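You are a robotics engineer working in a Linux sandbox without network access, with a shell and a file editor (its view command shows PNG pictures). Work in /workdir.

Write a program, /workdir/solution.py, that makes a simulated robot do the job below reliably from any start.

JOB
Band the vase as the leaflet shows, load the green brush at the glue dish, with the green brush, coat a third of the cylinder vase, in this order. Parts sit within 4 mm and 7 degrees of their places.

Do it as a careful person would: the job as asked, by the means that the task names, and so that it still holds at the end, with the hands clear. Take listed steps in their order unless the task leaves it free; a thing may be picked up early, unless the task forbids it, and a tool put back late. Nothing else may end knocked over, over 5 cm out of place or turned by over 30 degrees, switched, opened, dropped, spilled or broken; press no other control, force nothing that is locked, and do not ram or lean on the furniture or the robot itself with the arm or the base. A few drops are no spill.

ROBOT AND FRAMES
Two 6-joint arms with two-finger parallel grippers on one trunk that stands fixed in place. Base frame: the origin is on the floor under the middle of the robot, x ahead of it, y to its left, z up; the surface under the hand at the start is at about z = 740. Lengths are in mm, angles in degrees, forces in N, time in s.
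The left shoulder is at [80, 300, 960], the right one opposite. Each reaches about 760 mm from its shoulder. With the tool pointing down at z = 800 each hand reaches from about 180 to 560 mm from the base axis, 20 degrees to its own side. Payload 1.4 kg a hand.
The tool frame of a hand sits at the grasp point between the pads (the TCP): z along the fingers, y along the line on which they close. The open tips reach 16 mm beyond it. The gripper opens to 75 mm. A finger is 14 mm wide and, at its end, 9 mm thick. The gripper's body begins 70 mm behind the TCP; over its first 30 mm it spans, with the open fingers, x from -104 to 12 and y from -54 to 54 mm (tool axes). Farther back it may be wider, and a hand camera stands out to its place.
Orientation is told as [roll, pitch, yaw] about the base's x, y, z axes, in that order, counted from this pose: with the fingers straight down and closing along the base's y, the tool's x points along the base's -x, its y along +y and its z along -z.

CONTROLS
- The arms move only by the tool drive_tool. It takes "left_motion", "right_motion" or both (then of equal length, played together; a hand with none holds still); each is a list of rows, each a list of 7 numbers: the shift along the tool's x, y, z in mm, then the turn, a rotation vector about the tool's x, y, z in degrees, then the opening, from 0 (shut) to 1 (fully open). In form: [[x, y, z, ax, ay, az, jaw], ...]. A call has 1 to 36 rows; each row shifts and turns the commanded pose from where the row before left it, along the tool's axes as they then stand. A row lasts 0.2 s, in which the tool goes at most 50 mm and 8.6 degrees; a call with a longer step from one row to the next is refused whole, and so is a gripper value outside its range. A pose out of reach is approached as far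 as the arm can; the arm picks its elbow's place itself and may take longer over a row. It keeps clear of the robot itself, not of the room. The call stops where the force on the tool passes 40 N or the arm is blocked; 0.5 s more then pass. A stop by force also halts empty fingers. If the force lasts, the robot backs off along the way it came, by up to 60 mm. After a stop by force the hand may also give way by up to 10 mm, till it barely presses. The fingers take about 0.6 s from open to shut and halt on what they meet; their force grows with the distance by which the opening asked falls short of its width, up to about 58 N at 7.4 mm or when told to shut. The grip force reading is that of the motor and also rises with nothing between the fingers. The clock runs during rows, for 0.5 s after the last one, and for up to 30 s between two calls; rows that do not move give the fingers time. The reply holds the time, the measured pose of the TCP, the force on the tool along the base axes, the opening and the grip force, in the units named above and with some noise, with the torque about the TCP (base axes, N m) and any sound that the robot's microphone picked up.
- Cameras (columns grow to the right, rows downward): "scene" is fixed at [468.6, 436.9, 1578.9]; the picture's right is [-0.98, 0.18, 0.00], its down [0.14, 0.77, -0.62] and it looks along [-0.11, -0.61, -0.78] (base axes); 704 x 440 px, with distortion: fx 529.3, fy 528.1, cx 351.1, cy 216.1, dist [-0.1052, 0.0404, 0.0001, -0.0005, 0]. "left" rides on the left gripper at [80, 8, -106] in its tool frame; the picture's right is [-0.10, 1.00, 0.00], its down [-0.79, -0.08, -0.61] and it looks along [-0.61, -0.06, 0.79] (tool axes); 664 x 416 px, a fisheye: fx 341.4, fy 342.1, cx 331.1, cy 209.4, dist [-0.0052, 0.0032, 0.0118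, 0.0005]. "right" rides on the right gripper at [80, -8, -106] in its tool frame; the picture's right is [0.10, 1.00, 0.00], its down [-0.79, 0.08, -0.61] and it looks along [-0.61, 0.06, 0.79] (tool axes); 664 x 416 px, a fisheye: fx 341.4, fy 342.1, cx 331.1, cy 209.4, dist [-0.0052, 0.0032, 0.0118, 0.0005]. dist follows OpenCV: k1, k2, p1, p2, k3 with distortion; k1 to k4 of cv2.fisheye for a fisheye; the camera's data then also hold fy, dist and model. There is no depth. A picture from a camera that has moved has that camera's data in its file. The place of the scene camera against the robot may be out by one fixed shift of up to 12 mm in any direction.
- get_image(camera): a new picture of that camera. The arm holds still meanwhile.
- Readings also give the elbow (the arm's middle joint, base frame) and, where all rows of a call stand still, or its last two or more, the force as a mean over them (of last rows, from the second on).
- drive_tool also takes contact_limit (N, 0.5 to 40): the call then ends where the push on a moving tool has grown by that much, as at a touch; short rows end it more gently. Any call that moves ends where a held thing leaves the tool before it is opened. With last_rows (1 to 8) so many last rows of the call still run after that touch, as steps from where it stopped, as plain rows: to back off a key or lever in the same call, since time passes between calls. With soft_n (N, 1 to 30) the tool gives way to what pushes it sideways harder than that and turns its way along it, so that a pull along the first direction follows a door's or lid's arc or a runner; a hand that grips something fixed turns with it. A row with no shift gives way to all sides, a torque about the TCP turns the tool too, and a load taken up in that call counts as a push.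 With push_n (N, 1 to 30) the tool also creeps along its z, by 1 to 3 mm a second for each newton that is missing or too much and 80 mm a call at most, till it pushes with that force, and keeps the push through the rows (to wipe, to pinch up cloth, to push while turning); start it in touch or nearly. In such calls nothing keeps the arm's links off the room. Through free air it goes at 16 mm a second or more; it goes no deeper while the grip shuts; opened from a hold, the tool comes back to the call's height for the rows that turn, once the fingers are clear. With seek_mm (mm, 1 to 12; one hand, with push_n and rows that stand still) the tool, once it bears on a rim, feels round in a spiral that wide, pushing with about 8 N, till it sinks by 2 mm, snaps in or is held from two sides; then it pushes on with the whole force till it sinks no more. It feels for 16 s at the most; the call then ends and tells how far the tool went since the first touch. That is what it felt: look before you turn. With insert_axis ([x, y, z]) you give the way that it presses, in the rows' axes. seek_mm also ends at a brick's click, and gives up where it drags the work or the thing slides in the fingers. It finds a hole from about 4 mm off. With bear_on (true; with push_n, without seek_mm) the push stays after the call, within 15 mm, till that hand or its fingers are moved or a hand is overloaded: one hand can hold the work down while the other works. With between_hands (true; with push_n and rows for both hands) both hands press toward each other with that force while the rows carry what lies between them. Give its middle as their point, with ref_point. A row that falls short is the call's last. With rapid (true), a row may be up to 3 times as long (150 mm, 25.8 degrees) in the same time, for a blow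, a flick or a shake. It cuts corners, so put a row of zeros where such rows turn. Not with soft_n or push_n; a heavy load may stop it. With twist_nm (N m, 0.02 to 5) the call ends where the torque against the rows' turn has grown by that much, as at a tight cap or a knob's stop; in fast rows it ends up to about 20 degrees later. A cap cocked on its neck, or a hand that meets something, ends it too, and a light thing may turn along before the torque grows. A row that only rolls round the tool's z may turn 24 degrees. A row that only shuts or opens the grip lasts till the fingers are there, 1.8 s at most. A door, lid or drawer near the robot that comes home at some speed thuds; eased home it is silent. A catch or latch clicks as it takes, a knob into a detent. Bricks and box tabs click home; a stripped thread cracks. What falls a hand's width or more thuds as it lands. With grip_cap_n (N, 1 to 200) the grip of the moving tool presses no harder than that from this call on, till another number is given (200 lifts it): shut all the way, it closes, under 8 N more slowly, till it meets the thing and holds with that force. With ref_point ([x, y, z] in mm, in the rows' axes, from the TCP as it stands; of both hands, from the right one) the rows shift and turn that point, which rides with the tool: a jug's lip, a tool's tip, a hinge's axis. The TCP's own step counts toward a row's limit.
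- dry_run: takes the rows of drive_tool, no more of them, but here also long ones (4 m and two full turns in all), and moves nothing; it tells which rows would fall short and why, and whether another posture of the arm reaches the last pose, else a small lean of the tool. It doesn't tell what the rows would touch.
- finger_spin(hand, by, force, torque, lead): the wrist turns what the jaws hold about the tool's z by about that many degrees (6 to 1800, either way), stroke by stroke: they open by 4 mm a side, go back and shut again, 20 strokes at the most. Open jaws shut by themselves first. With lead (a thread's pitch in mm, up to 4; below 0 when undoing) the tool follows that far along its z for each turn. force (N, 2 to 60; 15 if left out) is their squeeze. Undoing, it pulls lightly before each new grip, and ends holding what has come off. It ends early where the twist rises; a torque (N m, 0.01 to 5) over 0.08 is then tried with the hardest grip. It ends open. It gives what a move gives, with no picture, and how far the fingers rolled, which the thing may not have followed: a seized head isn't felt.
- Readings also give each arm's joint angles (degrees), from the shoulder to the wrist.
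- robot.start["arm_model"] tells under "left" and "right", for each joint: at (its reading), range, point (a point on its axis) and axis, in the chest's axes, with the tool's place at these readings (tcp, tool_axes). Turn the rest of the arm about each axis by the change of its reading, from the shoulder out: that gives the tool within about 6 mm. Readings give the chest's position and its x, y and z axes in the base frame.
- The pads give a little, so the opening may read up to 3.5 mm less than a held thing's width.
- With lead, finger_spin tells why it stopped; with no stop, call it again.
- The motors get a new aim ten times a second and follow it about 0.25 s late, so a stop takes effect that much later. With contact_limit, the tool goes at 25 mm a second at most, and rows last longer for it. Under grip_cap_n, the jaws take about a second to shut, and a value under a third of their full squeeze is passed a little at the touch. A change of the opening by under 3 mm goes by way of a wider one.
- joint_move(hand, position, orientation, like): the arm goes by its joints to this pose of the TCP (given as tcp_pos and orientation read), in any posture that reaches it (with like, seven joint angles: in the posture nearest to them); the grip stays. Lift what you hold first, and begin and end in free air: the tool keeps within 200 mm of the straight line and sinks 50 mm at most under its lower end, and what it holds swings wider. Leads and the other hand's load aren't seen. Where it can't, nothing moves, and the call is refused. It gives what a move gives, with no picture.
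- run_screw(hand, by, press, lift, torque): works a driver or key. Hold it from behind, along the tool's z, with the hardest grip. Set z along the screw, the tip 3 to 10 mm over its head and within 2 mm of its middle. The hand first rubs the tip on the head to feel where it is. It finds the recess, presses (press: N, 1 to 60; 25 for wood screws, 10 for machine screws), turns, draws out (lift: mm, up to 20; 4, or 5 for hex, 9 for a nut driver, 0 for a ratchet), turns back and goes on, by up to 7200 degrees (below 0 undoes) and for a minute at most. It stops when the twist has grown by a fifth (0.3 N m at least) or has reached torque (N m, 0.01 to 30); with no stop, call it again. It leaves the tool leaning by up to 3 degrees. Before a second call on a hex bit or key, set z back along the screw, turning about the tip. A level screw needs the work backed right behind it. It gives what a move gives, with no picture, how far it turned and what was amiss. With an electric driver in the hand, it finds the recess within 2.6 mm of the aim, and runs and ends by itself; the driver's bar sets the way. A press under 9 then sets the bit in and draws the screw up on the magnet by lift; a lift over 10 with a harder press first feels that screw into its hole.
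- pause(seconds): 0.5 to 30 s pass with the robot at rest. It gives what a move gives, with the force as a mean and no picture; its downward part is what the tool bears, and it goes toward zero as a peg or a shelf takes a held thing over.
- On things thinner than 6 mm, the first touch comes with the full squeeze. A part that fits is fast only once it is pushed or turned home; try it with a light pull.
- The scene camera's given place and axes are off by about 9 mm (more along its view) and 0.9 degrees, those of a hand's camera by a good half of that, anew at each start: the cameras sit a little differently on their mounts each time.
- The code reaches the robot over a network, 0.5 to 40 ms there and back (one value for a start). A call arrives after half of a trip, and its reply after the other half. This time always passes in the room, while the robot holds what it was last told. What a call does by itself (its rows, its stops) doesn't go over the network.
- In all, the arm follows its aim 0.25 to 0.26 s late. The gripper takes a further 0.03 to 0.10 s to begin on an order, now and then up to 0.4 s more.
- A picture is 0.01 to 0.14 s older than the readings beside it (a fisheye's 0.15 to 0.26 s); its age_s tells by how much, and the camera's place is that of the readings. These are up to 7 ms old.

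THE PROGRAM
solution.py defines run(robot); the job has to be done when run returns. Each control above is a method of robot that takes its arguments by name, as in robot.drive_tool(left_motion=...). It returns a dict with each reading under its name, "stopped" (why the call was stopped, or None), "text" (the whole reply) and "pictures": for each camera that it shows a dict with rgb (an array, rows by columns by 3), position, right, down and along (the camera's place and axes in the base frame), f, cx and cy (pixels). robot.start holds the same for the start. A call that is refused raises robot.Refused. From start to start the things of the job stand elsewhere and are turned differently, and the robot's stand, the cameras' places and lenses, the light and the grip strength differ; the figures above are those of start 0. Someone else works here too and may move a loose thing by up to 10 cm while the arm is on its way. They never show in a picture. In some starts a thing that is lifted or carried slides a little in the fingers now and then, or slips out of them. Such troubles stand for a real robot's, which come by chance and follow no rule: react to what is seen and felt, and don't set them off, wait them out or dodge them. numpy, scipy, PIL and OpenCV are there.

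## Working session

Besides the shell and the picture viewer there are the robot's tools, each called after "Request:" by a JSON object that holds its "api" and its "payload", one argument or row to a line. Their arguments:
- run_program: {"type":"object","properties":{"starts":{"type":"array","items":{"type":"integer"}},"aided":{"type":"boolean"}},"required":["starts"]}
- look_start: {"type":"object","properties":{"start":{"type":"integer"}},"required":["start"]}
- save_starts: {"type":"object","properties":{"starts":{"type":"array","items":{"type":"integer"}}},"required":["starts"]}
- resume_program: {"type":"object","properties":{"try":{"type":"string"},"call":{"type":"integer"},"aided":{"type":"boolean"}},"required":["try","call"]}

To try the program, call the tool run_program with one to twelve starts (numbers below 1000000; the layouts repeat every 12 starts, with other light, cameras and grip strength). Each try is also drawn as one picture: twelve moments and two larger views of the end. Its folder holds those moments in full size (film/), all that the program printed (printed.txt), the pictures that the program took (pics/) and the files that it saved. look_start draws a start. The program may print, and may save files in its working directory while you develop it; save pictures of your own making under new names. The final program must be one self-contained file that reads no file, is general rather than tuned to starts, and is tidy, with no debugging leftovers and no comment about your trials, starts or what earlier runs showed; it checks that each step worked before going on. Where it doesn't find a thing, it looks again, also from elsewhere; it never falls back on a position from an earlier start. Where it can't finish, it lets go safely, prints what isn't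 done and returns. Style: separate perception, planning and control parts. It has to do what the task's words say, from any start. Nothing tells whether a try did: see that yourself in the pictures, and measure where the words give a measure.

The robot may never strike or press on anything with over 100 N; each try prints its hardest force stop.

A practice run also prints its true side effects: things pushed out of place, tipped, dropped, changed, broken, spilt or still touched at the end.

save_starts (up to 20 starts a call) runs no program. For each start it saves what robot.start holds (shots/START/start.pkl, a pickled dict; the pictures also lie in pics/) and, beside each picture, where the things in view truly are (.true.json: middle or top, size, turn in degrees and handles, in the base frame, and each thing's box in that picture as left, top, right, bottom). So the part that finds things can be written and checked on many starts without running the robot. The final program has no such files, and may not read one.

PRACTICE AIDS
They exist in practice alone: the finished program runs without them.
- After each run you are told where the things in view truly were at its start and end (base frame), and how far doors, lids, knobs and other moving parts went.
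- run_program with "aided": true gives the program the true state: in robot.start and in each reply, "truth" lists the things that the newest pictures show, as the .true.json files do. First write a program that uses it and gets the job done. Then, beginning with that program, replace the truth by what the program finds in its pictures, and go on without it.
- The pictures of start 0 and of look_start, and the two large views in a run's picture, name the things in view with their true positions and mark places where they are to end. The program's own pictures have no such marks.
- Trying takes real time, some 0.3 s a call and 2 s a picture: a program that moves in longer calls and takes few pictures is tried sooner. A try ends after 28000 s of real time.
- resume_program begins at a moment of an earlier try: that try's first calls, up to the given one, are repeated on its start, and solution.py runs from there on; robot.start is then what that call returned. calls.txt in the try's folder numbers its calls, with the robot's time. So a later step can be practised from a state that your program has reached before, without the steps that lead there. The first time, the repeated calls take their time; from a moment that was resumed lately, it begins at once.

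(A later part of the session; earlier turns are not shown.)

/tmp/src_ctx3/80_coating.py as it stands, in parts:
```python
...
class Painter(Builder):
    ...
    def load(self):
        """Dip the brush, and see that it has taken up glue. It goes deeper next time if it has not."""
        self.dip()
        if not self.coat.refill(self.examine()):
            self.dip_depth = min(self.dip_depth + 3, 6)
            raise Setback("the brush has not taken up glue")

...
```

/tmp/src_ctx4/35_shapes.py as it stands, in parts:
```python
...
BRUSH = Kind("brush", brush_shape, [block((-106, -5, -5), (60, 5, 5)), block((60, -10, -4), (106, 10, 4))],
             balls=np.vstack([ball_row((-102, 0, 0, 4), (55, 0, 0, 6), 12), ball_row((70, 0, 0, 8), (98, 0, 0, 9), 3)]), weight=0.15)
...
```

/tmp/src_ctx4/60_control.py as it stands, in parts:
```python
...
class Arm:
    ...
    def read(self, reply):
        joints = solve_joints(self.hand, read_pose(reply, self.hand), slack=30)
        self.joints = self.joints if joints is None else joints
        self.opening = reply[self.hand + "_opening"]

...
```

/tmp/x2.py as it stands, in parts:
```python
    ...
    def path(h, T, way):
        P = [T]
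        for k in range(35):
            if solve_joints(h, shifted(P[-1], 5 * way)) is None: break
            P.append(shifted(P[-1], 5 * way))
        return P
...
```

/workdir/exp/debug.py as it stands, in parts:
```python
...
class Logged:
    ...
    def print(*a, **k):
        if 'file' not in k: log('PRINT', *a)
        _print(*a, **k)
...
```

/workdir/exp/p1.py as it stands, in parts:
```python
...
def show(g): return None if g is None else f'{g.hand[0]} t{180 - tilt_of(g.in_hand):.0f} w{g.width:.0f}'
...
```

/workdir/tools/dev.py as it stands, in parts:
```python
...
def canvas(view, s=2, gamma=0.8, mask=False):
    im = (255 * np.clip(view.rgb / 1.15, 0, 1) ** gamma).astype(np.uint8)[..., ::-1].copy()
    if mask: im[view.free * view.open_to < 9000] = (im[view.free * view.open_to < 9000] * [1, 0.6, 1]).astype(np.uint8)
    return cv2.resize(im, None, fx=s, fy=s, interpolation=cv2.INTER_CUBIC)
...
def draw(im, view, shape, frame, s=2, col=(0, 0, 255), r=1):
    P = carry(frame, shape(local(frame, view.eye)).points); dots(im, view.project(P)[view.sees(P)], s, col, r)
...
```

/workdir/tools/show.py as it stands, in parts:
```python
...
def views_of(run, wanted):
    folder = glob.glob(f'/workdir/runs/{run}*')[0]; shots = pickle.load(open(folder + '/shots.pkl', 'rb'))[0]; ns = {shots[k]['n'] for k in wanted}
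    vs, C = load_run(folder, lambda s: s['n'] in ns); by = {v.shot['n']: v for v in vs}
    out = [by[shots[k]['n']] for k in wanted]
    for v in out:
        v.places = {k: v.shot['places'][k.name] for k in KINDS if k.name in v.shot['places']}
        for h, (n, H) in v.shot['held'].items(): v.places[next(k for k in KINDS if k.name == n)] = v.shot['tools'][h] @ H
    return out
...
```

```bash
cd /workdir; cat src/54_grasps.py src/52_plans.py; cat tools/show.py; cat tools/lg.sh; cat tools/build.py
```

```text
# ======================================================================================
# Planning: how to take the parts and where to build
# ======================================================================================

HOVER, LIFT = 22.0, 35.0
FINGER_GRACE = 12.0
SPINS = np.arange(0, 360, 10.0)


@dataclass
class Grasp:
    """How to take a thing: its pose in the tool frame, the range of the fingers' opening on it and their opening before,
    from how far back along them to come, and how the hand's camera may correct that pose."""
    in_hand: np.ndarray
    widths: tuple
    dislike: float = 0.0
    opening: float = FULL_OPENING
    hand: str = ""
    stand_off: float = 60.0
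    spread: tuple = GRIP_SPREAD
    for_painting: bool = False

    def holds_at(self, opening):
        return self.widths[0] < opening < self.widths[1]


def hold(tilt, height, in_tool):
    """A round thing's pose in the frame of a tilted tool, where its axis at some height passes a point."""
    return pose(position=in_tool) @ inverse(pose(tool_rotation(0, tilt), height * Z))


def clasps(kind):
    """The ways to hold a round thing across its middle."""
    widths = kind.grip_width - 3.5, kind.grip_width + 3.5
    if kind is VASE:
        for tilt in (25, 35, 45, 55):
            under_palm = (60 - kind.radius * math.sin(tilt * RAD)) / math.cos(tilt * RAD)
            yield Grasp(hold(tilt, kind.height - under_palm, -2 * X), widths, abs(tilt - 27) / 5)
        for tilt, height in itertools.product((63, 70, 77, 84, 88, 92), (64, 72, 80)):
            yield Grasp(hold(tilt, height, 7 * Z - 2 * X), widths, tilt / 6)
    else:
        for tilt, higher in itertools.product((-15, -5, 5, 15, 25, 35, 45), (0, 3)):
            yield Grasp(hold(tilt, max(kind.height - 1, 19) + higher, -4 * X), widths, abs(tilt - 30) / 4 + higher)


def pinches(band):
    """The ways to hold a band by its wall, upright or leaning outward, which need less room but only serve to move it."""
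    for tilt, lean, side in itertools.product((-20, -10, 5, 20), (0, 15), (-1, 1)):
        at_wall = pose(tool_rotation(0, tilt, -side * lean), (0, side * (band.radius - 4), max(22, 21 + tilt / 5) + lean / 7))
        yield Grasp(pose(position=-10 * X) @ inverse(at_wall), (0.6, 13.0), abs(tilt - 10) / 6 + lean / 2, opening=36.0)


def squared(kind, in_hand, grasp):
    """A thing's pose in the tool frame once the closing fingers have pushed it square between them."""
    def turned(frame):
        axis = frame[:3, 2 if kind.radius else 0]
        return pose(turn(turn_between(axis, axis * (1, 0, 1)))) @ frame
    aside = 0 if kind is BRUSH else turned(grasp.in_hand)[1, 3]
    return shifted(turned(in_hand), (aside - turned(in_hand)[1, 3]) * Y)


def slip_between(before, after):
    """How far a held thing has slid through the fingers, and by what angle it has turned in them."""
    return np.array([length((after @ inverse(before))[:3, 3]), length(difference(after, before)[3:])])


def spun(frame, spin):
    return frame @ pose(turn(spin * Z))


def depth_of_reach(kind, in_hand):
    """How far a held part can follow its axis into its seat before the vase's top nears the palm."""
    seat = SEATS[kind]
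    depths = np.arange(seat.mouth - seat.rest, 0, -2.0)
    if seat.base is not VASE:
        return depths[0]
    hand = np.vstack([PLATE_BALLS, HOUSING_BALLS])
    gaps = [(drum(VASE.radius, -200, depth).at(in_hand).distance(hand[:, :3]) - hand[:, 3]).min() for depth in depths]
    return depths[np.argmax(np.array(gaps) > 3)]


def hover_of(kind):
    """How high over its goal a thing is brought. The vase may have slid far down in the fingers by then."""
    return 2 * HOVER if kind is VASE else HOVER


def best_arrival(space, kind, in_hand, frame, depth):
    """The least effort and the spin with which a held round thing can come down its axis to below a frame."""
    def effort(spin):
        end = spun(frame, spin) @ pose(position=-depth * Z) @ inverse(in_hand)
        return space.effort([shifted(end, (depth + hover_of(kind)) * frame[:3, 2]), end, backed_off(end, 80)], grace=FINGER_GRACE)
    return min((effort(spin), spin) for spin in SPINS)


def seat_of(scene, kind, in_hand):
    """The frame of the mouth that a part's foot has to reach, and how far it then goes down."""
    seat = SEATS[kind]
    return scene.places[seat.base] @ pose(position=seat.mouth * Z), depth_of_reach(kind, in_hand)


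def best_departure(space, kind, place, in_hand):
    """The least effort with which a round thing can be taken, and the spin and the stand-off for it."""
    top = max(carry(place, kind.balls[:, :3])[:, 2] + kind.balls[:, 3])
    options = []
    for spin in SPINS:
        tool = spun(place, spin) @ inverse(in_hand)
        stand_off = float(np.clip((top + 35 - tool[2, 3]) / max(-tool[2, 2], 0.01), 60, 130))
        options.append((space.effort([tool, backed_off(tool, stand_off), shifted(tool, LIFT * Z)], grace=FINGER_GRACE), spin, stand_off))
    return min(options)


def plan_grasp(scene, kind, place, grasps, space_for, site=None):
    """The easiest grasp of a round thing with which it can also be put on a site or else on its seat; or None."""
    least, best = math.inf, None
    for grasp, hand in itertools.product(sorted(grasps, key=lambda grasp: grasp.dislike), HANDS):
        if grasp.dislike >= least:
            break
        effort, spin, stand_off = best_departure(space_for(hand, [kind], grasp.opening), kind, place, grasp.in_hand)
        effort += grasp.dislike
        if effort < least:
            goal, beside = ((site, 0.0), [kind]) if site is not None else (seat_of(scene, kind, grasp.in_hand), [kind, VASE])
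            effort += best_arrival(space_for(hand, beside, grasp.opening), kind, squared(kind, grasp.in_hand, grasp), *goal)[0]
        if effort < least:
            least, best = effort, replace(grasp, in_hand=spun(grasp.in_hand, -spin), hand=hand, stand_off=stand_off)
    return best


def reach_from(hand, point):
    return length(np.subtract(point[:2], (60, 300 * SIDE[hand])))


def is_good_site(scene, place):
    """Whether the vase can be built up and coated on a pedestal that stands there."""
    before_leaflet = -local(scene.places[LEAFLET], place[:3, 3])[1]
    return (scene.is_level(place) and before_leaflet > 55
            and 330 < reach_from("right", place[:3, 3]) < 560 and 420 < reach_from("left", place[:3, 3]) < 670)


def free_sites(scene, kind, place):
    """Places on the board for a thing, first those with room, in easy reach and near to where it is."""
    points = carry(scene.calibration.board, level_grid((-160, -70), (161, 71), 14.0, 0).reshape(-1, 3))
    gaps = np.min([solid.distance(points + 8 * Z) for solid in scene.solids([kind])], axis=0) - kind.radius
    ways = np.linalg.norm(points - place[:3, 3], axis=1)
    right, left = (np.array([reach_from(hand, point) for point in points]) for hand in ("right", "left"))
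    strains = np.maximum(right - 490, 0) + (np.maximum(left - 600, 0) if kind is PEDESTAL else np.maximum(260 - right, 0))
    inside = np.all(np.abs(local(scene.calibration.board, points)[:, :2]) < BOARD_HALF - kind.radius - 4, axis=1)
    order = np.argsort(np.maximum(55 - gaps, 0) + 0.15 * ways + 0.5 * strains)
    sites = [flat_pose(*points[k]) for k in order if gaps[k] > 12 and inside[k]]
    return [site for site in sites if kind is not PEDESTAL or is_good_site(scene, site)]


def plan_move(scene, kind, space_for):
    """A grasp and a site that bring the pedestal to where the vase can be built, or a band to where it can be clasped."""
    for site in free_sites(scene, kind, scene.places[kind])[:24:3]:
        if kind is PEDESTAL or plan_grasp(scene, kind, site, clasps(kind), space_for):
            grasps = clasps(kind) if kind.height > WIDE_BAND.height else [*clasps(kind), *pinches(kind)]
            grasp = plan_grasp(scene, kind, scene.places[kind], grasps, space_for, site)
            if grasp:
                return grasp, site
    return None


# ======================================================================================
# Planning: where to look from
# ======================================================================================

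def bearing_from(hand, point):
    return heading(np.asarray(point) - (60, 300 * SIDE[hand], 0))


def viewpoints(space, point, distance, elevation, bearing=None, leeway=math.inf):
    """Postures from which the hand's camera has a point in plain view, those nearest to the wish first and shunned ones last."""
    mount = space.calibration.mount[space.hand]
    aim = mount[:3, :3] @ turn(15 * X) @ Z
    ahead = bearing_from(space.hand, point)
    bearing = ahead if bearing is None else bearing
    options = itertools.product(ahead + np.arange(-100, 101, 12.5), range(-30, 70, 8), (1.0, 1.2, 1.45, 1.8))
    options = [(abs(wrap(yaw - bearing)) * 0.6 + abs(67 - tilt - elevation) + 60 * (farther - 1), yaw, tilt, farther) for yaw, tilt, farther in options]
    shunned = []
    for _, yaw, tilt, farther in sorted(option for option in options if option[0] < leeway):
        rotation = tool_rotation(yaw, tilt)
        eye = point - rotation @ aim * distance * farther
        joints = space.joints_for(pose(rotation, eye - rotation @ mount[:3, 3]))
        if joints is not None and np.all(joint_margins(joints) > (3, 3, 18, 3, 3, 3)) and space.clearance(joints) > 25 and space.in_sight(eye, point):
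            if space.setbacks_near(joints):
                shunned.append(joints)
            else:
                yield joints
    yield from shunned


def parking_pose(hand):
    return pose(tool_rotation(0), (275, 320 * SIDE[hand], 985))


def lookouts(board, near, free):
    """The rounds of a search, each a list of looks: hand, point, distance and elevation. Only free hands look near a last known place."""
    rounds = [(("right", 0, 0, 380, 55), ("right", 170, -20, 330, 75), ("left", 0, 0, 380, 55), ("left", -250, 0, 330, 55)),
              (("left", -120, -90, 300, 70), ("left", -330, 110, 300, 45), ("right", 220, 90, 300, 60)),
              (("right", -120, 100, 330, 45), ("right", 260, -90, 300, 80), ("left", 120, -110, 330, 60))]
    if near is not None:
        yield [(hand, near, 320, 55) for hand in free] + [(hand, near + 90 * Z, 300, 25) for hand in free if len(free) == 1]
    for looks in rounds:
        yield [(hand, carry(board, (x, y, 0)), distance, elevation) for hand, x, y, distance, elevation in looks]


# show.py RUN out.png scale size  n[:what] ...   : views with the believed outlines (red) and the true ones (green), cropped around a thing
exec(open('/workdir/tools/dev.py').read())
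KN = dict(pedestal=PEDESTAL, vase=VASE, wide=WIDE_BAND, lipped=LIPPED_BAND, brush=BRUSH, dish=DISH)
def views_of(run, wanted):
    folder = glob.glob(f'/workdir/runs/{run}*')[0]; shots = pickle.load(open(folder + '/shots.pkl', 'rb'))[0]; ns = {shots[k]['n'] for k in wanted}
    vs, C = load_run(folder, lambda s: s['n'] in ns); by = {v.shot['n']: v for v in vs}
    out = [by[shots[k]['n']] for k in wanted]
    for v in out:
        v.places = {k: v.shot['places'][k.name] for k in KINDS if k.name in v.shot['places']}
        for h, (n, H) in v.shot['held'].items(): v.places[next(k for k in KINDS if k.name == n)] = v.shot['tools'][h] @ H
    return out
if __name__ == '__main__':
    run, out, s, size = sys.argv[1], sys.argv[2], int(sys.argv[3]), int(sys.argv[4]); tiles = []
    specs = [a.split(':') for a in sys.argv[5:]]
    for v, sp in zip(views_of(run, [int(a[0]) for a in specs]), specs):
        im = canvas(v, s)
        if len(sp) < 4 or sp[3] != 'raw':
            for k, P in v.places.items():
                if k is not LEAFLET: draw(im, v, shape_among([k], v.places), P, s, (0, 0, 255), 0.8)
        if len(sp) > 1: im = around(im, v, carry(v.places[KN[sp[1]]], (float(sp[2]) if len(sp) > 2 else 0) * (X if sp[1] == 'brush' else Z)), s, size)
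        im = im.copy(); cv2.putText(im, f'V{sp[0]} {v.cam}', (4, 16), 0, 0.55, (0, 255, 255), 1); tiles.append(im)
    cols = max(1, min(len(tiles), 1500 // tiles[0].shape[1])); H, W = max(t.shape[0] for t in tiles), max(t.shape[1] for t in tiles)
    tiles = [cv2.copyMakeBorder(t, 0, H - t.shape[0], 0, W - t.shape[1], 0) for t in tiles]; tiles += [tiles[0] * 0] * (-len(tiles) % cols)
    cv2.imwrite(out, np.vstack([np.hstack(tiles[k:k + cols]) for k in range(0, len(tiles), cols)]))
#!/bin/bash
# lg.sh RUN from to [width] : log lines of calls from..to without the match lines
awk -v a=$2 -v b=$3 '$1>=a && $1<=b' /workdir/runs/$1*/log.txt | grep -v "state saved" | { if [ -z "$ALL" ]; then grep -v "^ *[0-9]* *[0-9.]* *\. "; else cat; fi; } | cut -c1-${4:-230}
import sys, glob
# build.py [extra files...]  -> solution.py ; without extras the final program
parts=[open(f).read() for f in sorted(glob.glob('/workdir/src/*.py'))+sys.argv[1:]]
open('/workdir/solution.py','w').write(''.join(parts))
```

```bash
cd /workdir; cat src/56_brushwork.py | sed -n 1,150p; cat tools/dev.py; ls runs | tail -30
```

```text
# ======================================================================================
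# Planning: how to hold the brush, dip it and stroke with it
# ======================================================================================

PAINTER, HELPER = "left", "right"
PEN_TILT, PEN_STATION = 80.0, -62.0
END_ON_SPREAD = (1.5, 1.0, 0.0, 1.5, 3.0, 2.0)


def pen_grasps():
    """The painter's grasps: near the handle's end, with the brush nearly along the fingers and its flat face toward them."""
    poses = [pose(turn((PEN_TILT - 180) * Y) @ turn(roll * X), -3 * X) @ pose(position=-PEN_STATION * X) for roll in (90, -90)]
    return [Grasp(in_hand, (3.5, 11.0), 0.0, 40.0, PAINTER, 70.0, END_ON_SPREAD, True) for in_hand in poses]


def sits_as_pen(in_hand, opening):
    """Whether the handle still lies between the pads about as it was taken. One that has wandered far soon falls."""
    along, across, middle = in_hand[:3, 0], in_hand[:3, 1], in_hand[:3, 3]
    at_pads = middle + (8 - middle[2]) / along[2] * along
    pivot = heading((along[2], -along[0])) - (90 - PEN_TILT)
    return opening > 5.7 and -12 < at_pads[0] < 5 and -8 < pivot < 10 and abs(across[1]) < math.sin(50 * RAD)


def sunk_fingers(board, tool, opening, margin):
    """How far the fingertips are under the ground, which is the board's top within a margin around it, and how low they reach."""
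    finger = FINGER_CORNERS + opening / 2 * Y
    corners = carry(tool, np.vstack([finger, finger * (1, -1, 1)]))
    ground = np.where(beyond_board(board, corners)[0] < margin, BOARD_Z, TABLE_Z)
    return max((ground - corners[:, 2]).max(), 0), corners[:, 2].min()


CENTRED = [(34.0, 0, 4), (25.0, 0, 4), (19.0, 0, 4)]
OFF_CENTRE = [(25.0, side * aside, margin) for side in (-1, 1) for aside, margin in ((6, 4), (8.5, 3), (9.5, 1))]


def cross_grasps(scene, hand, place, space_for, ways=CENTRED + OFF_CENTRE, count=8):
    """The few easiest grasps across its handle with which a hand can take the brush from a place.

    Each way is an opening, how far aside of the handle it is centred, and the margin kept to the board's edge."""
    board, options, grasps = scene.calibration.board, [], []
    for (opening, aside, margin), station, flip, tilt in itertools.product(ways, (10, 22, -2, 32, -18, -35), (180, 0), (-8, 5, 18, 30, 42, 54)):
        rotation, handle = tool_rotation(heading(place[:3, 0]) + flip, tilt), carry(place, station * X)
        handle[2] = max(handle[2], on_ground(board, handle[None])[0, 2] + HANDLE_RADIUS)
        tool = pose(rotation, handle + rotation @ (0, aside, -4))
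        rise, lowest = sunk_fingers(board, tool, opening, margin)
        if handle[2] - (lowest + rise) > 3.5:
            dislike = (34 - opening) / 1.5 + abs(aside) + 6 * (4 - margin) + abs(station - 12) / 4 + abs(tilt - 15) / 8 + 3 * (flip == 0)
            options.append(Grasp(inverse(shifted(tool, max(rise - 1.5, 0) * Z)) @ place, (6.0, 14.0), dislike, opening, hand))
    spaces = {opening: space_for(hand, [BRUSH], opening) for opening, _, _ in ways}
    for grasp in sorted(options, key=lambda grasp: grasp.dislike):
        if len(grasps) == count and grasp.dislike > grasps[-1].dislike:
            break
        tool = place @ inverse(grasp.in_hand)
        grasp.dislike += spaces[grasp.opening].effort([tool, backed_off(tool, 60), shifted(tool, LIFT * Z)], grace=FINGER_GRACE)
        if grasp.dislike < math.inf:
            grasps = sorted([*grasps, grasp], key=lambda grasp: grasp.dislike)[:count]
    return grasps


def brush_places(scene, home=None):
    """Places to lay the brush: at its home or beside that, on its rests, and on free parts of the board."""
    board = scene.calibration.board

    def room_at(place):
        points = carry(place, BRUSH.balls[:, :3])
        level = np.ptp(on_ground(board, points)[:, 2]) == 0
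        return level * min(solid.distance(points).min() for solid in scene.solids([BRUSH]))

    def lying_at(points, yaws):
        return list(lying(on_ground(board, points) + HANDLE_RADIUS * Z, yaws))

    places = []
    if home is not None:
        beside = home[:3, 3] + np.outer((15, -15, 30, -30), np.cross(Z, home[:3, 0]))
        places += [home] + [place for place in lying_at(beside, [heading(home[:3, 0])]) if room_at(place) > 15]
    places += [spun(board @ BRUSH_ON_RESTS, yaw) for yaw in (0, 180)]
    free = lying_at(carry(board, level_grid((-140, -70), (141, 71), 35.0, 0).reshape(-1, 3)), np.arange(0, 360, 30))
    free = [place for place in free if room_at(place) > 25 and reach_from(HELPER, place[:3, 3]) < 520]
    return places + sorted(free, key=lambda place: -min(room_at(place), 70) + length(place[:3, 3] - board[:3, 3]) / 10)[:24]


def unrolled(brush, up):
    """The brush's frame, turned about its length till its z is as near to a direction as can be."""
    along = brush[:3, 0]
    across = unit(np.cross(up, along))
    return pose(np.c_[along, across, np.cross(along, across)], brush[:3, 3])


def laying_pose(in_hand, place):
    """The tool's pose that holds the brush along a place, with the fingers leaning to neither side."""
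    return unrolled(place, Z) @ inverse(unrolled(in_hand, -Z - X))


def plan_laying(space, in_hand, opening, places):
    """The brush's pose from which a hand can let it go onto the first of some places; or None.

    Where the hand has no room to hold it flat, its bristles touch down first."""
    tip = pose(position=BRUSH_TIP * X)
    for slope, place in itertools.product((0, 20, 28), places):
        brush = unrolled(place, Z) @ tip @ pose(turn(slope * Y), slope / 3 * Z) @ inverse(tip)
        rise = max(sunk_fingers(space.calibration.board, laying_pose(in_hand, brush), opening, 4)[0] - 1.5, 0)
        tool = laying_pose(in_hand, shifted(brush, rise * Z))
        if rise < 6 and space.effort([tool, backed_off(tool, 60), shifted(tool, LIFT * Z)], grace=FINGER_GRACE) < math.inf:
            return shifted(brush, rise * Z)
    return None


def drop_risk(board, brush):
    """How bad it would be if the brush slipped out at a pose: it should fall no great way, and well inside the table's near edge."""
    _, inward, height = local(board, brush[:3, 3])
    return height / 15 + max(-30 - inward, 0) / 3


def plan_handover(held, grasps, space_for):
    """A pose of the brush at which it can pass from one grasp to one of some others, and that one; or None."""
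    spaces = {hand: space_for(hand, [BRUSH], 12) for hand in HANDS}
    board, rng, options = spaces[PAINTER].calibration.board, np.random.default_rng(0), []
    for grasp in itertools.islice(itertools.cycle(grasps), 6000):
        yaw, slope, roll, *place = rng.uniform((-110, -20, -180, -300, -130, 60), (20, 50, 180, 100, 80, 300))
        frame = pose(turn(yaw * Z) @ turn(slope * Y) @ turn(roll * X), carry(board, place))
        margin = 20.0
        for each, share in itertools.product((held, grasp), (0, 1)):
            if margin > 5:
                joints = solve_joints(each.hand, backed_off(frame @ inverse(each.in_hand), share * each.stand_off))
                margin = min(margin, 0 if joints is None else joint_margins(joints).min())
        if margin > 5 and min(solid.distance(carry(frame, BRUSH.balls[:, :3])).min() for solid in spaces[PAINTER].solids + spaces[PAINTER].ground) > 40:
            options.append((drop_risk(board, frame) - margin, frame, grasp))

    def effort(frame, grasp):
        total = grasp.dislike + drop_risk(board, frame)
        for one, other in ((held, grasp), (grasp, held)):
            joints, tool = spaces[other.hand].joints_for(frame @ inverse(other.in_hand)), frame @ inverse(one.in_hand)
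            if joints is None or total == math.inf:
                return math.inf
            space = replace(spaces[one.hand], on_tool=hand_balls(one.hand, one.opening), other_arm=spaces[other.hand].balls_at(joints))
            total += space.effort([tool, backed_off(tool, one.stand_off)], least_gap=18)
        return total

    efforts = [(effort(*option[1:]), *option[1:]) for option in sorted(options, key=lambda option: option[0])[:300]]
    least, frame, grasp = min(efforts, key=lambda entry: entry[0], default=(math.inf, None, None))
    return (frame, grasp) if least < math.inf else None


def tip_frame(in_hand):
    """The frame of the brush's tip in the painter's tool frame: x along the brush, z up the bristles' width."""
    width = in_hand[:3, 1]
    return unrolled(in_hand @ pose(position=BRUSH_TIP * X), width * np.sign(-width[0]))


import glob, pickle, json, sys, time, os
for f in sorted(glob.glob('/workdir/src/*.py')): exec(compile(open(f).read(), f, 'exec'))
sys.path.insert(0, '/workdir/tools')
from sheet import sheet
np.set_printoptions(precision=2, suppress=True, linewidth=200)
def load_start(i): return pickle.load(open(f'/workdir/shots/{i}/start.pkl', 'rb'))
def start_truth(i):
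    th = {}
    for c in ['scene', 'left', 'right']:
        for k in range(i % 12, 32, 12):
            for t in json.load(open(f'/workdir/shots/{k}/pics/000_{c}.true.json'))['things']: th[t['name']] = t
    return th
def canvas(view, s=2, gamma=0.8, mask=False):
    im = (255 * np.clip(view.rgb / 1.15, 0, 1) ** gamma).astype(np.uint8)[..., ::-1].copy()
    if mask: im[view.free * view.open_to < 9000] = (im[view.free * view.open_to < 9000] * [1, 0.6, 1]).astype(np.uint8)
    return cv2.resize(im, None, fx=s, fy=s, interpolation=cv2.INTER_CUBIC)
def dots(im, px, s=2, col=(0, 0, 255), r=1):
    for u in px:
        if abs(u).max() < 3000: cv2.circle(im, tuple(np.round(((u + 0.5) * s - 0.5) * 8).astype(int)), int(r * 8), col, -1, cv2.LINE_AA, 3)
def draw(im, view, shape, frame, s=2, col=(0, 0, 255), r=1):
    P = carry(frame, shape(local(frame, view.eye)).points); dots(im, view.project(P)[view.sees(P)], s, col, r)
def around(im, view, point, s=2, size=90):
    u = np.round(view.project(point) * s).astype(int); p = cv2.copyMakeBorder(im, size * s, size * s, size * s, size * s, 0)
    u = np.clip(u, 0, [im.shape[1], im.shape[0]]); return p[u[1]:u[1] + 2 * size * s, u[0]:u[0] + 2 * size * s]
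def fit_mount(view, hand, opening):
    view.pose = nominal_mount(hand); T = transport(view.eye, np.zeros(3))
    m = align([view], finger_shape(hand, opening), pose(), T @ np.diag(np.square([4.5, 3.5, 5, .3, .05, .3])) @ T.T, 800)
    view.pose = view.given
    return inverse(m.pose) @ nominal_mount(hand), m.support
def mask_hand(view, hand, mount, opening):
    tool = view.pose @ inverse(mount)
    for hull in gripper_hulls(hand, opening): view.hide(carry(tool, hull))
def fit_params(make, p, groups, sig, rounds=4, width=(2, 1.2, 0.8, 0.7, 0.7, 0.7, 0.7, 0.7)):
    """make(p)->shape; groups: list of [views, pose, spread]; joint fit of shape parameters."""
    p = np.array(p, float); p0 = p.copy(); n = len(p); sig = np.broadcast_to(sig, n)
    for it in range(rounds):
        H = np.diag(1 / sig ** 2.); bb = (p0 - p) / sig ** 2; sup = []; poses = []
        for views, guess, spread in groups:
            cov = np.diag(np.square(spread)) if np.ndim(spread) == 1 else spread
            m = align(views, make(p), guess, cov, 100); sup.append(m.support); poses.append(m.pose); A = []; y = []
            for v in views:
                eye = local(m.pose, v.eye); out = make(p)(eye); pts, px, nr = out.in_view(v, m.pose); vis = v.sees(pts)
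                if vis.sum() < 3: continue
                J, pl, su = edges_near(v, out, m.pose, np.zeros((6, 6))); vote = su * np.exp(-.5 * (pl / width[it]) ** 2); j = vote.argmax(1); w = np.sqrt(vote.max(1)); r = pl[np.arange(len(j)), j]
                try: Jp = np.stack([((v.project(carry(m.pose, make(p + 1e-4 * e)(eye).points)) - px) * nr).sum(1)[vis] / 1e-4 for e in np.eye(n)], 1)
                except ValueError: continue
                A.append(np.c_[Jp, J] * w[:, None]); y.append(r * w)
            if not A: continue
            A = np.vstack(A); y = np.concatenate(y); N = A.T @ A / .6 ** 2; b = A.T @ y / .6 ** 2; P = np.linalg.inv(cov + 1e-6 * np.eye(6)); N[n:, n:] += P; b[n:] -= P @ difference(m.pose, guess)
            K = N[:n, n:] @ np.linalg.inv(N[n:, n:]); H += N[:n, :n] - K @ N[n:, :n]; bb += b[:n] - K @ b[n:]
        p = p + np.linalg.solve(H, bb); print(it, 'support', np.percentile(sup, [0, 10, 50, 90]), p)
    return p, poses

NAMES = dict(pedestal='pedestal', vase='cylinder vase', wide='wide', lipped='lipped', brush='green brush', dish='dish', leaflet='leaflet', board='project board')
def pick_truth(truths, n):
    return next((t for k, t in truths.items() if NAMES[n] in k), None)
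def load_pic(path):
    p = json.load(open(path[:-4] + '.json')); p['rgb'] = cv2.imread(path)[..., ::-1]; return p
def load_run(folder, only=None):
    """views of a rig run, with poses, masks and the truth restated in the run's own gauge"""
    shots, log, cal = pickle.load(open(folder + '/shots.pkl', 'rb')); C = Calibration(); vars(C).update(cal)
    files = sorted(f for f in glob.glob(folder + '/pics/*.png') if not os.path.basename(f).startswith('000_'))[-len(shots):]
    truths = {}; out = []
    for s in shots[::-1]:
        for t in s['truth'] or []: truths[t['name']] = t
    for s, f in zip(shots, files):
        for t in s['truth'] or []: truths[t['name']] = t
        if only and not only(s): continue
        v = View(load_pic(f)); v.pose = s['pose']; v.shot = s; v.label = s['label']; v.cam = s['cam']; v.file = f; v.truths = dict(truths); v.cal = C; v.posture = None if s['cam'] == 'scene' else Posture(**s['postures'][s['cam']])
        for h in HANDS:
            P = Posture(**s['postures'][h])
            if h == s['cam']:
                for hull in gripper_hulls(h, P.opening): v.hide(carry(s['tools'][h], hull))
            else: v.hide_behind_balls(body_balls(C.frames(h, P.joints), hand_balls(h, P.opening)))
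        v.hide_behind_boxes(TRUNK[:3])
        out.append(v)
    return out, C
def true_pose(v, n):
    """upright pose of a thing's centre in the gauge of the run"""
    B = pick_truth(v.truths, 'board'); t = pick_truth(v.truths, n)
    G = v.cal.board @ inverse(flat_pose(*B['centre'][:2], BOARD_Z, B['yaw']))
    return G @ flat_pose(*t['centre'], t['yaw']), t['tilt']
036_start80
036_start81
036_start82
036_start83
037_start73
038_start84
038_start85
038_start86
038_start87
038_start88
038_start89
038_start90
038_start91
038_start92
038_start93
038_start94
038_start95
039_start88
040_start100
040_start101
040_start102
040_start103
040_start104
040_start105
040_start106
040_start107
040_start96
040_start97
040_start98
040_start99
```

```bash
cd /workdir; cat src/35_shapes.py; cat src/40_calibration.py
```

```text
# ======================================================================================
# Perception: what the things look like
# ======================================================================================

TABLE_Z = 740.0
BOARD_Z, BOARD_HALF, BOARD_RIM = 748.0, np.array([200.0, 110.0]), 2.2


def finger_shape(hand, opening):
    """The fingers' outline as the hand's camera sees it, in the tool frame."""
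    outer = np.array([(7.5, 2.1, 13.4), (7.5, 6.8, -12.7), (7.5, 22.5, -50.5)])
    inner = np.array([(0.1, 0, 15.4), (-4.1, 0, 15.2), (-16.4, 0, 1.6), (-43.1, 0, -39.0)])
    tip = np.array([(7.5, 0.3, 13.7), (7.5, 1.7, 13.7)])
    style = dict(change=BRIGHTER, contrast=0.04)
    lines = []
    for side in (-1, 1):
        for corners, counts, outward in ((outer, (12, 24), side * Y), (inner, (4, 12, 10), -side * Y), (tip, (3,), Z)):
            corners = (corners + opening / 2 * Y) * [1, side, 1]
            lines += [Outline.line(a, b, count, outward, **style) for a, b, count in zip(corners, corners[1:], counts)]
    side = SIDE[hand]
    lines.append(Outline.line((7.5, side * (opening / 2 - 15), -63.9), (7.5, side * (opening / 2 - 30), -63.9), 8, Z, **style))
    lines.append(Outline.line((0.6, -side, -70.55), (0.6, -13 * side, -70.55), 8, Z, **style))
    outline = Outline.join(lines)
    return lambda eye: outline


def rectangle_sides(half):
    corners = np.c_[np.multiply(half, [[1, 1], [-1, 1], [-1, -1], [1, -1]]), np.zeros(4)]
    return [(a, b, np.cross(unit(b - a), Z)) for a, b in zip(corners, np.roll(corners, -1, axis=0))]


def board_shape(eye):
    """The board's far edges against the table and the near edges of its felt; the frame is on its top."""
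    lines = []
    for a, b, outward in rectangle_sides(BOARD_HALF):
        count = int(length(b - a) / 6)
        if (eye - a) @ outward > -0.1 * eye[2]:
            inset = BOARD_RIM * outward
            lines.append(Outline.line(a - inset, b - inset, count, outward, change=-BLUER, contrast=0.015))
        else:
            lines.append(Outline.line(a, b, count, outward, change=unit(BRIGHTER - BLUER), contrast=0.04))
    return Outline.join(lines)


NEAR, FAR, ROUND = (0, 80), (80, 180), (0, 180)


def circle(eye, radius, z, count, arc=ROUND, **style):
    """A circle about z, or the part of it that lies between two angles from the eye's side."""
    turns = (np.arange(count) + 0.5) / count * 360 - 180
    angles = (heading(eye) + turns[(abs(turns) >= arc[0]) & (abs(turns) <= arc[1])]) * RAD
    outward = np.c_[np.cos(angles), np.sin(angles), np.zeros(len(angles))]
    return Outline.of(radius * outward + z * Z, np.cross(Z, outward), outward, **style)


def flanks(eye, radius, bottom, top, count, **style):
    """The two lines along which the eye grazes a cylinder about z."""
    spread = math.degrees(math.acos(min(radius / max(math.hypot(eye[0], eye[1]), 1e-6), 1)))
    sides = [direction(heading(eye) + sign * spread) for sign in (-1, 1)]
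    return Outline.join(Outline.line(radius * side + bottom * Z, radius * side + top * Z, count, side, keep=spread > 45, **style)
                        for side in sides)


def elevation_of(eye, z):
    return math.degrees(math.atan2(eye[2] - z, math.hypot(eye[0], eye[1])))


def band_shape(height, rim, bore):
    def shape(eye):
        above = elevation_of(eye, height)
        return Outline.join([
            flanks(eye, 29.5, 2, height - 2, 4 if above > 25 else 8, contrast=0.025),
            circle(eye, 29.5, 0, 36, NEAR, contrast=0.02, keep=above < 68),
            circle(eye, rim, height, 44, NEAR, change=-BRIGHTER, contrast=0.03, keep=above > 8),
            circle(eye, rim, height, 44, FAR if above > 0 else NEAR, contrast=0.03),
            circle(eye, bore, height, 44, change=BRIGHTER, contrast=0.03, keep=above > 14)])
    return shape


def vase_shape(eye):
    above = elevation_of(eye, 145)
    glass = dict(change=unit(BRIGHTER + BLUER), contrast=0.02)
    return Outline.join([
        flanks(eye, 25.1, 3, 142, 24, **glass),
        circle(eye, 24.3, 0, 40, NEAR if elevation_of(eye, 0) > 0 else FAR, contrast=0.015),
        circle(eye, 22.0, 8.7, 30, NEAR if elevation_of(eye, 8.7) > 0 else FAR, **glass),
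        circle(eye, 25.2, 145, 40, FAR if above > 0 else NEAR, contrast=0.015),
        circle(eye, 24.8, 145, 40, NEAR, change=-BRIGHTER, contrast=0.012, keep=above > 8)])


def pedestal_shape(eye):
    above = elevation_of(eye, 64)
    return Outline.join([
        circle(eye, 51.6, 0, 64, NEAR, contrast=0.015),
        circle(eye, 51.5, 5.9, 64, (80, 125), contrast=0.015),
        flanks(eye, 31.0, 50, 62, 4, contrast=0.015),
        circle(eye, 30.1, 47.7, 30, NEAR, change=BRIGHTER, contrast=0.012),
        circle(eye, 31.2, 64, 44, FAR, contrast=0.015, keep=above > 5),
        circle(eye, 31.2, 64, 44, NEAR, change=-BRIGHTER, contrast=0.012, keep=above > 12),
        circle(eye, 25.1, 64, 44, FAR, change=BRIGHTER, contrast=0.015, keep=above > 18),
        circle(eye, 26.1, 50.6, 44, (115, 180), change=-BRIGHTER, contrast=0.015, keep=above > 25)])


def lathed(sections):
    """Points on a body along x, from its elliptic sections: x, half width and half thickness."""
    angles = np.arange(20) * 18 * RAD
    return (np.array(sections, float)[:, None] * np.c_[np.ones(20), np.cos(angles), np.sin(angles)]).reshape(-1, 3)


def silhouette(eye, bodies, count):
    """The outline that some convex bodies around the origin show together. Each is given by its points and its style."""
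    sight = unit(-eye)
    side = unit(np.cross(sight, X + 1e-3 * Y))

    def flat(points):
        return ((points - eye) @ np.c_[side, np.cross(sight, side)] / ((points - eye) @ sight)[:, None]).astype(np.float32)

    hulls = [points[cv2.convexHull(flat(points), returnPoints=False)[:, 0]] for points, _ in bodies]
    spans = [np.linalg.norm(unit(np.roll(hull, -1, axis=0) - eye) - unit(hull - eye), axis=1) ** 0.7 for hull in hulls]
    spacing, outlines = sum(span.sum() for span in spans) / count, []
    for hull, span, (_, style) in zip(hulls, spans, bodies):
        ends = np.cumsum(span)
        marks = np.arange(spacing / 2, ends[-1], spacing)
        edge = np.searchsorted(ends, marks)
        along = (np.roll(hull, -1, axis=0) - hull)[edge]
        points = hull[edge] + along * (1 - (ends[edge] - marks) / span[edge])[:, None]
        outward = unit(np.cross(along, points - eye))
        others = [flat(other) for other in hulls if other is not hull]
        clear = [all(cv2.pointPolygonTest(other, point.tolist(), False) < 0 for other in others) for point in flat(points + 0.3 * outward)]
        outlines.append(Outline.of(points, unit(along), outward, keep=np.array(clear, bool), **style))
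    return Outline.join(outlines)


HANDLE = lathed([(x, radius, radius) for x, radius in ((-106.2, 0.9), (-104.2, 2.2), (-69, 3.62), (-29, 4.92), (11, 5.58), (43.2, 4.9))])
FERRULE = lathed([(43.2, 4.35, 4.35), (80.3, 9.6, 2.2)])
BRISTLES = lathed([(80.3, 9.6, 2.2), (94, 10.9, 2.2), (106.2, 10.1, 0.8)])
BRUSH_TIP, BRUSH_HALF_WIDTH, HANDLE_RADIUS = 106.0, 10.0, 5.4


def brush_shape(eye):
    """The brush, with x toward its bristles and z across their flat face."""
    across = unit(np.cross(X, eye))
    collar = 43.2 * X + 4.5 * np.cross(across, X)
    end_on = abs(unit(eye - collar)[0]) > 0.85
    plain = dict(contrast=0.02)
    green, gold = (plain, plain) if end_on else (dict(change=-GREENER, contrast=0.012), dict(change=BLUER, contrast=0.025))
    return Outline.join([silhouette(eye, [(HANDLE, green), (FERRULE, gold), (BRISTLES, plain)], 130),
                         Outline.line(collar - 2.5 * across, collar + 2.5 * across, 5, X, change=-BLUER, contrast=0.025, keep=not end_on)])


def gripper_shape(hand, opening):
    """The front part of a hand's fingers as another camera sees it, in the tool frame."""
    def shape(eye):
        outline = silhouette(eye, [(hull, dict(change=BRIGHTER, contrast=0.03)) for hull in gripper_hulls(hand, opening)[:4]], 160)
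        return outline.only(outline.points[:, 2] > -45)
    return shape


GLUE_HALF, GLUE_CORNER, GLUE_LEVEL = np.array([28.7, 57.7]), 18.4, 9.6
DISH_HALF, DISH_HEIGHT = np.array([32.0, 64.0]), 26.0


def dish_shape(eye):
    """The edge of the glue, which is bluer than the glass around it."""
    style = dict(change=-unit(BLUER + 0.25 * BRIGHTER), contrast=0.012)
    lines = []
    for a, b, outward in rectangle_sides(GLUE_HALF - GLUE_CORNER):
        corner = np.array([direction(heading(outward) + angle) for angle in (12, 34, 56, 78)])
        out = GLUE_CORNER * outward + GLUE_LEVEL * Z
        lines += [Outline.line(a + out, b + out, round(length(b - a) / 4), outward, **style),
                  Outline.of(b + GLUE_CORNER * corner + GLUE_LEVEL * Z, np.cross(Z, corner), corner, **style)]
    return Outline.join(lines)


LEAFLET_HALF_WIDTH, LEAFLET_LENGTH = 210.0, 297.0
LEAFLET_SHEET = pose(turn(61 * X), (0, 0, 6))


def leaflet_shape(eye):
    """The sheet's edges, its ruled lines and its one large round figure; the frame is under its lower edge."""
    w, h = LEAFLET_HALF_WIDTH, LEAFLET_LENGTH
    lines = [Outline.line((-w, 0, 0), (w, 0, 0), 40, -Y, change=-BRIGHTER, contrast=0.03),
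             Outline.line((-w, h, 0), (w, h, 0), 20, Y, change=-BRIGHTER, contrast=0.03),
             Outline.line((-200, 140, 0), (200, 140, 0), 30, Y, contrast=0.015),
             *(Outline.line((x, 8, 0), (x, 265, 0), 20, X, contrast=0.015) for x in (-w, -68, 68, w))]
    figure = circle(X, 51.5, 0, 30, change=BRIGHTER, contrast=0.03)
    return Outline.join([*lines, figure.at(pose(position=(135, 65, 0)))]).at(LEAFLET_SHEET)


@dataclass(eq=False)
class Kind:
    """What is known of a thing beforehand. A round thing's frame is at the middle of its foot, with z up its axis."""
    name: str
    shape: Callable
    solids: list
    radius: float = 0.0
    height: float = 0.0
    balls: np.ndarray = None
    weight: float = 0.0
    grip_width: float = 0.0

    def middle(self, frame):
        return carry(frame, self.height / 2 * Z)


def ball_ring(radius, z, size, count):
    return np.array([(*(radius * direction(angle) + z * Z), size) for angle in np.arange(count) * 360 / count])


PEDESTAL = Kind("pedestal", pedestal_shape, [drum(52, 0, 11), drum(32, 0, 18), drum(20, 0, 48), drum(31.5, 47, 64)], 52, 64,
                np.vstack([ball_ring(46, 6, 6, 14), ball_ring(22, 55, 9, 8)]), 4.3, 62.0)
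VASE = Kind("vase", vase_shape, [drum(25, 0, 145)], 25, 145,
            np.vstack([ball_row((0, 0, 25, 25), (0, 0, 120, 25), 5), ball_ring(18, 7, 7, 8), ball_ring(18, 138, 7, 8)]), 2.0, 49.4)
WIDE_BAND = Kind("wide band", band_shape(20, 29.5, 26.5), [drum(29, 0, 20)], 29, 20, ball_ring(20, 10, 10, 8), 0.3, 55.8)
LIPPED_BAND = Kind("lipped band", band_shape(16, 28.6, 21.5), [drum(29, 0, 16)], 29, 16, ball_ring(21, 8, 8, 8), 0.3, 55.8)
BRUSH = Kind("brush", brush_shape, [block((-106, -5, -5), (60, 5, 5)), block((60, -10, -4), (106, 10, 4))],
             balls=np.vstack([ball_row((-102, 0, 0, 4), (55, 0, 0, 6), 12), ball_row((70, 0, 0, 8), (98, 0, 0, 9), 3)]), weight=0.15)
DISH = Kind("glue dish", dish_shape, [block((*-DISH_HALF, 0), (*DISH_HALF, DISH_HEIGHT))])
LEAFLET = Kind("leaflet", leaflet_shape, [block((-212, -8, -50), (212, 299, 1)).at(LEAFLET_SHEET), block((-212, 60, 0), (212, 192, 100)),
                                          block((-212, 120, 0), (212, 192, 220))])
BOARD_SOLIDS = [block((*-BOARD_HALF, -8), (*BOARD_HALF, 0)), block((-82, -100, 0), (-68, -60, 24)), block((18, -100, 0), (32, -60, 24))]
BRUSH_ON_RESTS = pose(position=(-12, -80, 23))
KINDS = (LEAFLET, PEDESTAL, VASE, WIDE_BAND, LIPPED_BAND, BRUSH, DISH)
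SCREENS = {PEDESTAL: drum(31, 48, 63), WIDE_BAND: drum(30, 0, 20), LIPPED_BAND: drum(30, 0, 16)}


@dataclass
class Seat:
    """Where a part belongs on its base: the heights there at which its foot enters and comes to rest,
    and by how much it may miss the mouth."""
    base: Kind
    mouth: float
    rest: float
    slack: float


SEATS = {VASE: Seat(PEDESTAL, 64, 50, 1.5), WIDE_BAND: Seat(VASE, 145, 14, 0.8), LIPPED_BAND: Seat(VASE, 145, 132, 0.8)}


def shape_among(kinds, places):
    """The outline of some things as one shape, in the first one's frame, less what the others hide of it."""
    to_first = inverse(places[kinds[0]])

    def shape(eye):
        outlines = []
        for kind in kinds:
            frame = to_first @ places[kind]
            outline = kind.shape(local(frame, eye)).at(frame)
            sights = outline.points[:, None] + unit(eye - outline.points)[:, None] * np.arange(3, 100, 4)[:, None]
            for other in SCREENS.keys() & places.keys() - {kind}:
                clear = SCREENS[other].at(to_first @ places[other]).distance(sights).min(axis=1) > 0
                outline, sights = outline.only(clear), sights[clear]
            outlines.append(outline)
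        return Outline.join(outlines)
    return shape



# ======================================================================================
# Perception: where the hands and cameras truly are
# ======================================================================================

BACKLASH = np.array([0.135, 0.04, 0.0, 0.07, 0.095, 0.2])
JOINT_FLEX = np.array([0.0, 0.0, -0.05, 0.5, 0.9, 0.0])
ARM_SPREAD = np.array([1.0, 1.0, 1.0, 2.0, 2.0, 2.8,        # the joints' zeros
                       0.0, 0.1, 0.15, 0.3, 0.3, 0.0,       # their flex, per N m
                       1.0, 1.0, 1.0, 0.35, 0.35, 0.35,     # the camera on its mount
                       5.0, 4.0, 3.0, 0.4, 0.6, 0.1]) + 1e-3  # the arm on the trunk
SCENE_SPREAD = np.array([9.0, 9.0, 10.0, 0.6, 0.6, 0.6])
POSTURE_SPREAD = np.array([0.6, 0.6, 0.6, 0.12, 0.12, 0.12])


@dataclass
class Posture:
    """An arm as its motors read, and on which side of its backlash (-1 to 1) each joint rests."""
    hand: str
    joints: np.ndarray
    side: np.ndarray = field(default_factory=lambda: np.zeros(6))
    opening: float = FULL_OPENING


class Calibration:
    """A Kalman filter over the arms' hidden errors, the scene camera's, and the board's place."""
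    PART = {"left": slice(0, 24), "right": slice(24, 48), "scene": slice(48, 54), "board": slice(54, 57)}

    def __init__(self):
        self.state = np.zeros(57)
        self.covariance = np.diag(np.r_[ARM_SPREAD, ARM_SPREAD, SCENE_SPREAD, 10, 10, 2.5] ** 2)
        self.mount = {hand: nominal_mount(hand) for hand in HANDS}
        self.mount_support = dict.fromkeys(HANDS, 0.0)
        self.board_settled = False

    @property
    def board(self):
        x, y, yaw = self.state[self.PART["board"]]
        return flat_pose(x, y, BOARD_Z, yaw)

    def frames(self, hand, joints, side=0.0):
        """The true frames of an arm's links and tool, for one posture or an array of them."""
        zeros, flex, mount, trunk = self.state[self.PART[hand]].reshape(4, 6)
        torques = gravity_torques(link_frames(hand, joints))
        frames = link_frames(hand, joints + zeros + (JOINT_FLEX + flex) * torques - BACKLASH * side)
        foot = pose(position=(60, 300 * SIDE[hand], 960))
        frames[..., 6, :, :] = frames[..., 6, :, :] @ nudged(self.mount[hand], mount) @ inverse(self.mount[hand])
        return nudged(foot, trunk) @ inverse(foot) @ frames

    def tool(self, posture):
        return self.frames(posture.hand, posture.joints, posture.side)[6]

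    def joints_for(self, hand, tool, side=np.zeros(6), slack=0.0):
        """The motor angles that truly put the tool at a pose, or None."""
        read = tool
        for _ in range(3):
            joints = solve_joints(hand, read, slack + 8)
            if joints is None:
                return None
            read = tool_pose(hand, joints) @ inverse(self.tool(Posture(hand, joints, side))) @ tool
        return solve_joints(hand, read, slack)

    def camera(self, view):
        """A camera's expected pose, and its step per unit of each number of the state."""
        posture, slopes = view.posture, np.zeros((6, len(self.state)))
        if posture is None:
            slopes[:, self.PART["scene"]] = np.eye(6)
            return nudged(view.given, self.state[self.PART["scene"]]), slopes
        camera = self.tool(posture) @ self.mount[posture.hand]
        frames = link_frames(posture.hand, posture.joints)
        joints = joint_jacobian(frames, camera[:3, 3])
        slopes[:, self.PART[posture.hand]] = np.c_[joints, joints * gravity_torques(frames), np.kron(np.eye(2), frames[-1][:3, :3]),
                                                   transport(frames[0][:3, 3], camera[:3, 3])]
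        return camera, slopes

    def find_mount(self, view, posture):
        """Learn where the camera sits on the hand from how it sees the fingers."""
        view.pose = nominal_mount(posture.hand)
        covariance = spread_about(pose(position=view.eye), (4.5, 3.5, 5.0, 0.3, 0.05, 0.3), pose())
        match = align([view], finger_shape(posture.hand, posture.opening), pose(), covariance, 900)
        if match.support > self.mount_support[posture.hand]:
            self.mount[posture.hand] = inverse(match.pose) @ view.pose
            self.mount_support[posture.hand] = match.support

    def learn(self, view):
        """Match the board in a view, update the state from it and set the view's true pose."""
        view.pose, slopes = self.camera(view)
        board = self.board
        about = transport(view.eye, board[:3, 3])
        seeming = -about @ slopes
        seeming[[0, 1, 5], np.arange(54, 57)] = 1
        own = np.diag(POSTURE_SPREAD ** 2) * (view.posture is not None)
        expected = seeming @ self.covariance @ seeming.T + about @ own @ about.T
        loose = np.trace(expected[:3, :3]) > 40
        match = align([view], board_shape, board, expected * 1.5, 1500 if loose else 100)
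        if match.support < 0.5 or match.seen < (70 if loose else 30):
            return False
        step = difference(match.pose, board)
        gain = np.linalg.solve(np.eye(6) + match.information @ expected / PIXEL_SPREAD ** 2, match.information / PIXEL_SPREAD ** 2)
        pull = np.linalg.solve(expected * 1.5 + 1e-6 * np.eye(6), step)
        pull = pull + gain @ (step - expected @ pull)
        if pull @ expected @ pull > 40:
            return False
        self.state = self.state + self.covariance @ seeming.T @ pull
        self.covariance = self.covariance - self.covariance @ seeming.T @ gain @ seeming @ self.covariance
        view.pose = nudged(self.camera(view)[0], -own @ about.T @ pull)
        return True

    def revise(self, view):
        """Set a view's pose by the board without learning from it. Tells whether the board was matched."""
        before = self.state, self.covariance
        matched = self.learn(view)
        self.state, self.covariance = before
        return matched

    def expect_board(self, views):
        """Forget the board's place, and take it roughly from some views."""
        part, board = self.PART["board"], find_board(views)
        self.state[part] = *board[:2, 3], heading(board[:3, 0])
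        self.covariance[part] = self.covariance[:, part] = 0
        self.covariance[part, part] = np.diag(np.square([25.0, 25.0, 3.5]))

    def settle_board(self, views):
        """Find the board's place from several views. It then counts as known, and all else is measured against it."""
        self.expect_board(views)
        before, outcomes = (self.state, self.covariance), []
        for first in range(len(views)):
            self.state, self.covariance = before
            outcomes.append((sum(self.learn(view) for view in views[first:] + views[:first]), self.state, self.covariance))
            if outcomes[-1][0] >= len(views) - 1:
                break
        _, self.state, covariance = max(outcomes, key=lambda outcome: outcome[0])
        across = covariance[:, self.PART["board"]]
        self.covariance = covariance - across @ np.linalg.solve(across[self.PART["board"]] + 1e-3 * np.eye(3), across.T)
        self.board_settled = True
```

```bash
cd /workdir; cat > /tmp/t1.py <<'EOF'
exec(open('/workdir/tools/show.py').read().split("if __name__")[0])
import glob
rows=[]
for folder in sorted(glob.glob('/workdir/runs/040_*')+glob.glob('/workdir/runs/038_*')):
    shots=pickle.load(open(folder+'/shots.pkl','rb'))[0]
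    ks=[k for k,s in enumerate(shots) if s['cam'] in s['held'] and s['held'][s['cam']][0]=='brush' and abs(s['held'][s['cam']][1][2,0])<0.9]
    print(os.path.basename(folder), [(k,shots[k]['cam'][0]) for k in ks])
vs=views_of('040_start100',[57,58,59,60])
tiles=[]
for v in vs:
    im=canvas(v,2,mask=True)
    if BRUSH in v.places: draw(im,v,BRUSH.shape,v.places[BRUSH],2,(0,0,255),0.8)
    tiles.append(im[200:,350:1050])
cv2.imwrite('/tmp/a.png',np.vstack([np.hstack(tiles[:2]),np.hstack(tiles[2:])]))
EOF
OMP_NUM_THREADS=1 python /tmp/t1.py
```

```text
038_start84 [(49, 'r'), (50, 'r'), (53, 'r'), (173, 'r'), (174, 'r')]
038_start85 [(52, 'r'), (53, 'r'), (69, 'r'), (70, 'r'), (157, 'r'), (158, 'r')]
038_start86 [(49, 'r'), (50, 'r'), (126, 'r'), (127, 'r'), (142, 'r'), (143, 'r'), (145, 'r'), (147, 'r'), (152, 'r'), (153, 'r'), (155, 'r'), (158, 'r'), (160, 'r'), (168, 'r'), (169, 'r'), (186, 'r'), (187, 'r')]
038_start87 [(50, 'r'), (51, 'r'), (132, 'r'), (133, 'r')]
038_start88 [(55, 'r'), (56, 'r'), (61, 'r'), (62, 'r'), (64, 'r'), (71, 'r'), (72, 'r')]
038_start89 [(58, 'r'), (59, 'r'), (130, 'r'), (131, 'r'), (141, 'r'), (142, 'r')]
038_start90 [(50, 'r'), (51, 'r'), (94, 'r'), (95, 'r'), (118, 'r'), (119, 'r')]
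038_start91 [(48, 'r'), (49, 'r'), (122, 'r'), (123, 'r')]
038_start92 [(57, 'r'), (58, 'r'), (147, 'r'), (148, 'r')]
038_start93 [(52, 'r'), (53, 'r'), (81, 'r'), (82, 'r'), (85, 'r'), (112, 'r'), (113, 'r')]
038_start94 [(59, 'r'), (60, 'r'), (144, 'r'), (145, 'r')]
038_start95 [(64, 'r'), (65, 'r'), (129, 'r'), (130, 'r')]
040_start100 [(51, 'r'), (52, 'r'), (57, 'r'), (58, 'r'), (59, 'r'), (60, 'r'), (68, 'r'), (69, 'r'), (74, 'r'), (75, 'r'), (77, 'r'), (82, 'r'), (83, 'r')]
040_start101 [(60, 'r'), (61, 'r'), (125, 'r'), (126, 'r')]
040_start102 [(54, 'r'), (55, 'r'), (111, 'r'), (112, 'r'), (140, 'r'), (141, 'r')]
040_start103 [(46, 'r'), (47, 'r'), (112, 'r'), (113, 'r'), (141, 'r'), (142, 'r')]
040_start104 [(55, 'r'), (56, 'r'), (58, 'r'), (59, 'r'), (64, 'r'), (65, 'r'), (72, 'r'), (73, 'r'), (155, 'r'), (156, 'r')]
040_start105 [(46, 'r'), (47, 'r'), (147, 'r'), (148, 'r')]
040_start106 [(53, 'r'), (54, 'r'), (92, 'r'), (93, 'r'), (151, 'r'), (152, 'r')]
040_start107 [(60, 'r'), (61, 'r'), (109, 'r'), (110, 'r')]
040_start96 [(51, 'r'), (52, 'r'), (166, 'r'), (167, 'r')]
040_start97 [(62, 'r'), (63, 'r'), (83, 'l'), (84, 'l'), (89, 'r'), (90, 'r'), (100, 'l'), (101, 'l'), (106, 'r'), (107, 'r'), (146, 'r'), (147, 'r'), (192, 'l'), (193, 'l'), (198, 'r'), (199, 'r'), (226, 'r'), (227, 'r')]
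040_start98 [(53, 'r'), (54, 'r'), (145, 'r'), (146, 'r')]
040_start99 [(50, 'r'), (51, 'r'), (96, 'r'), (97, 'r')]
```

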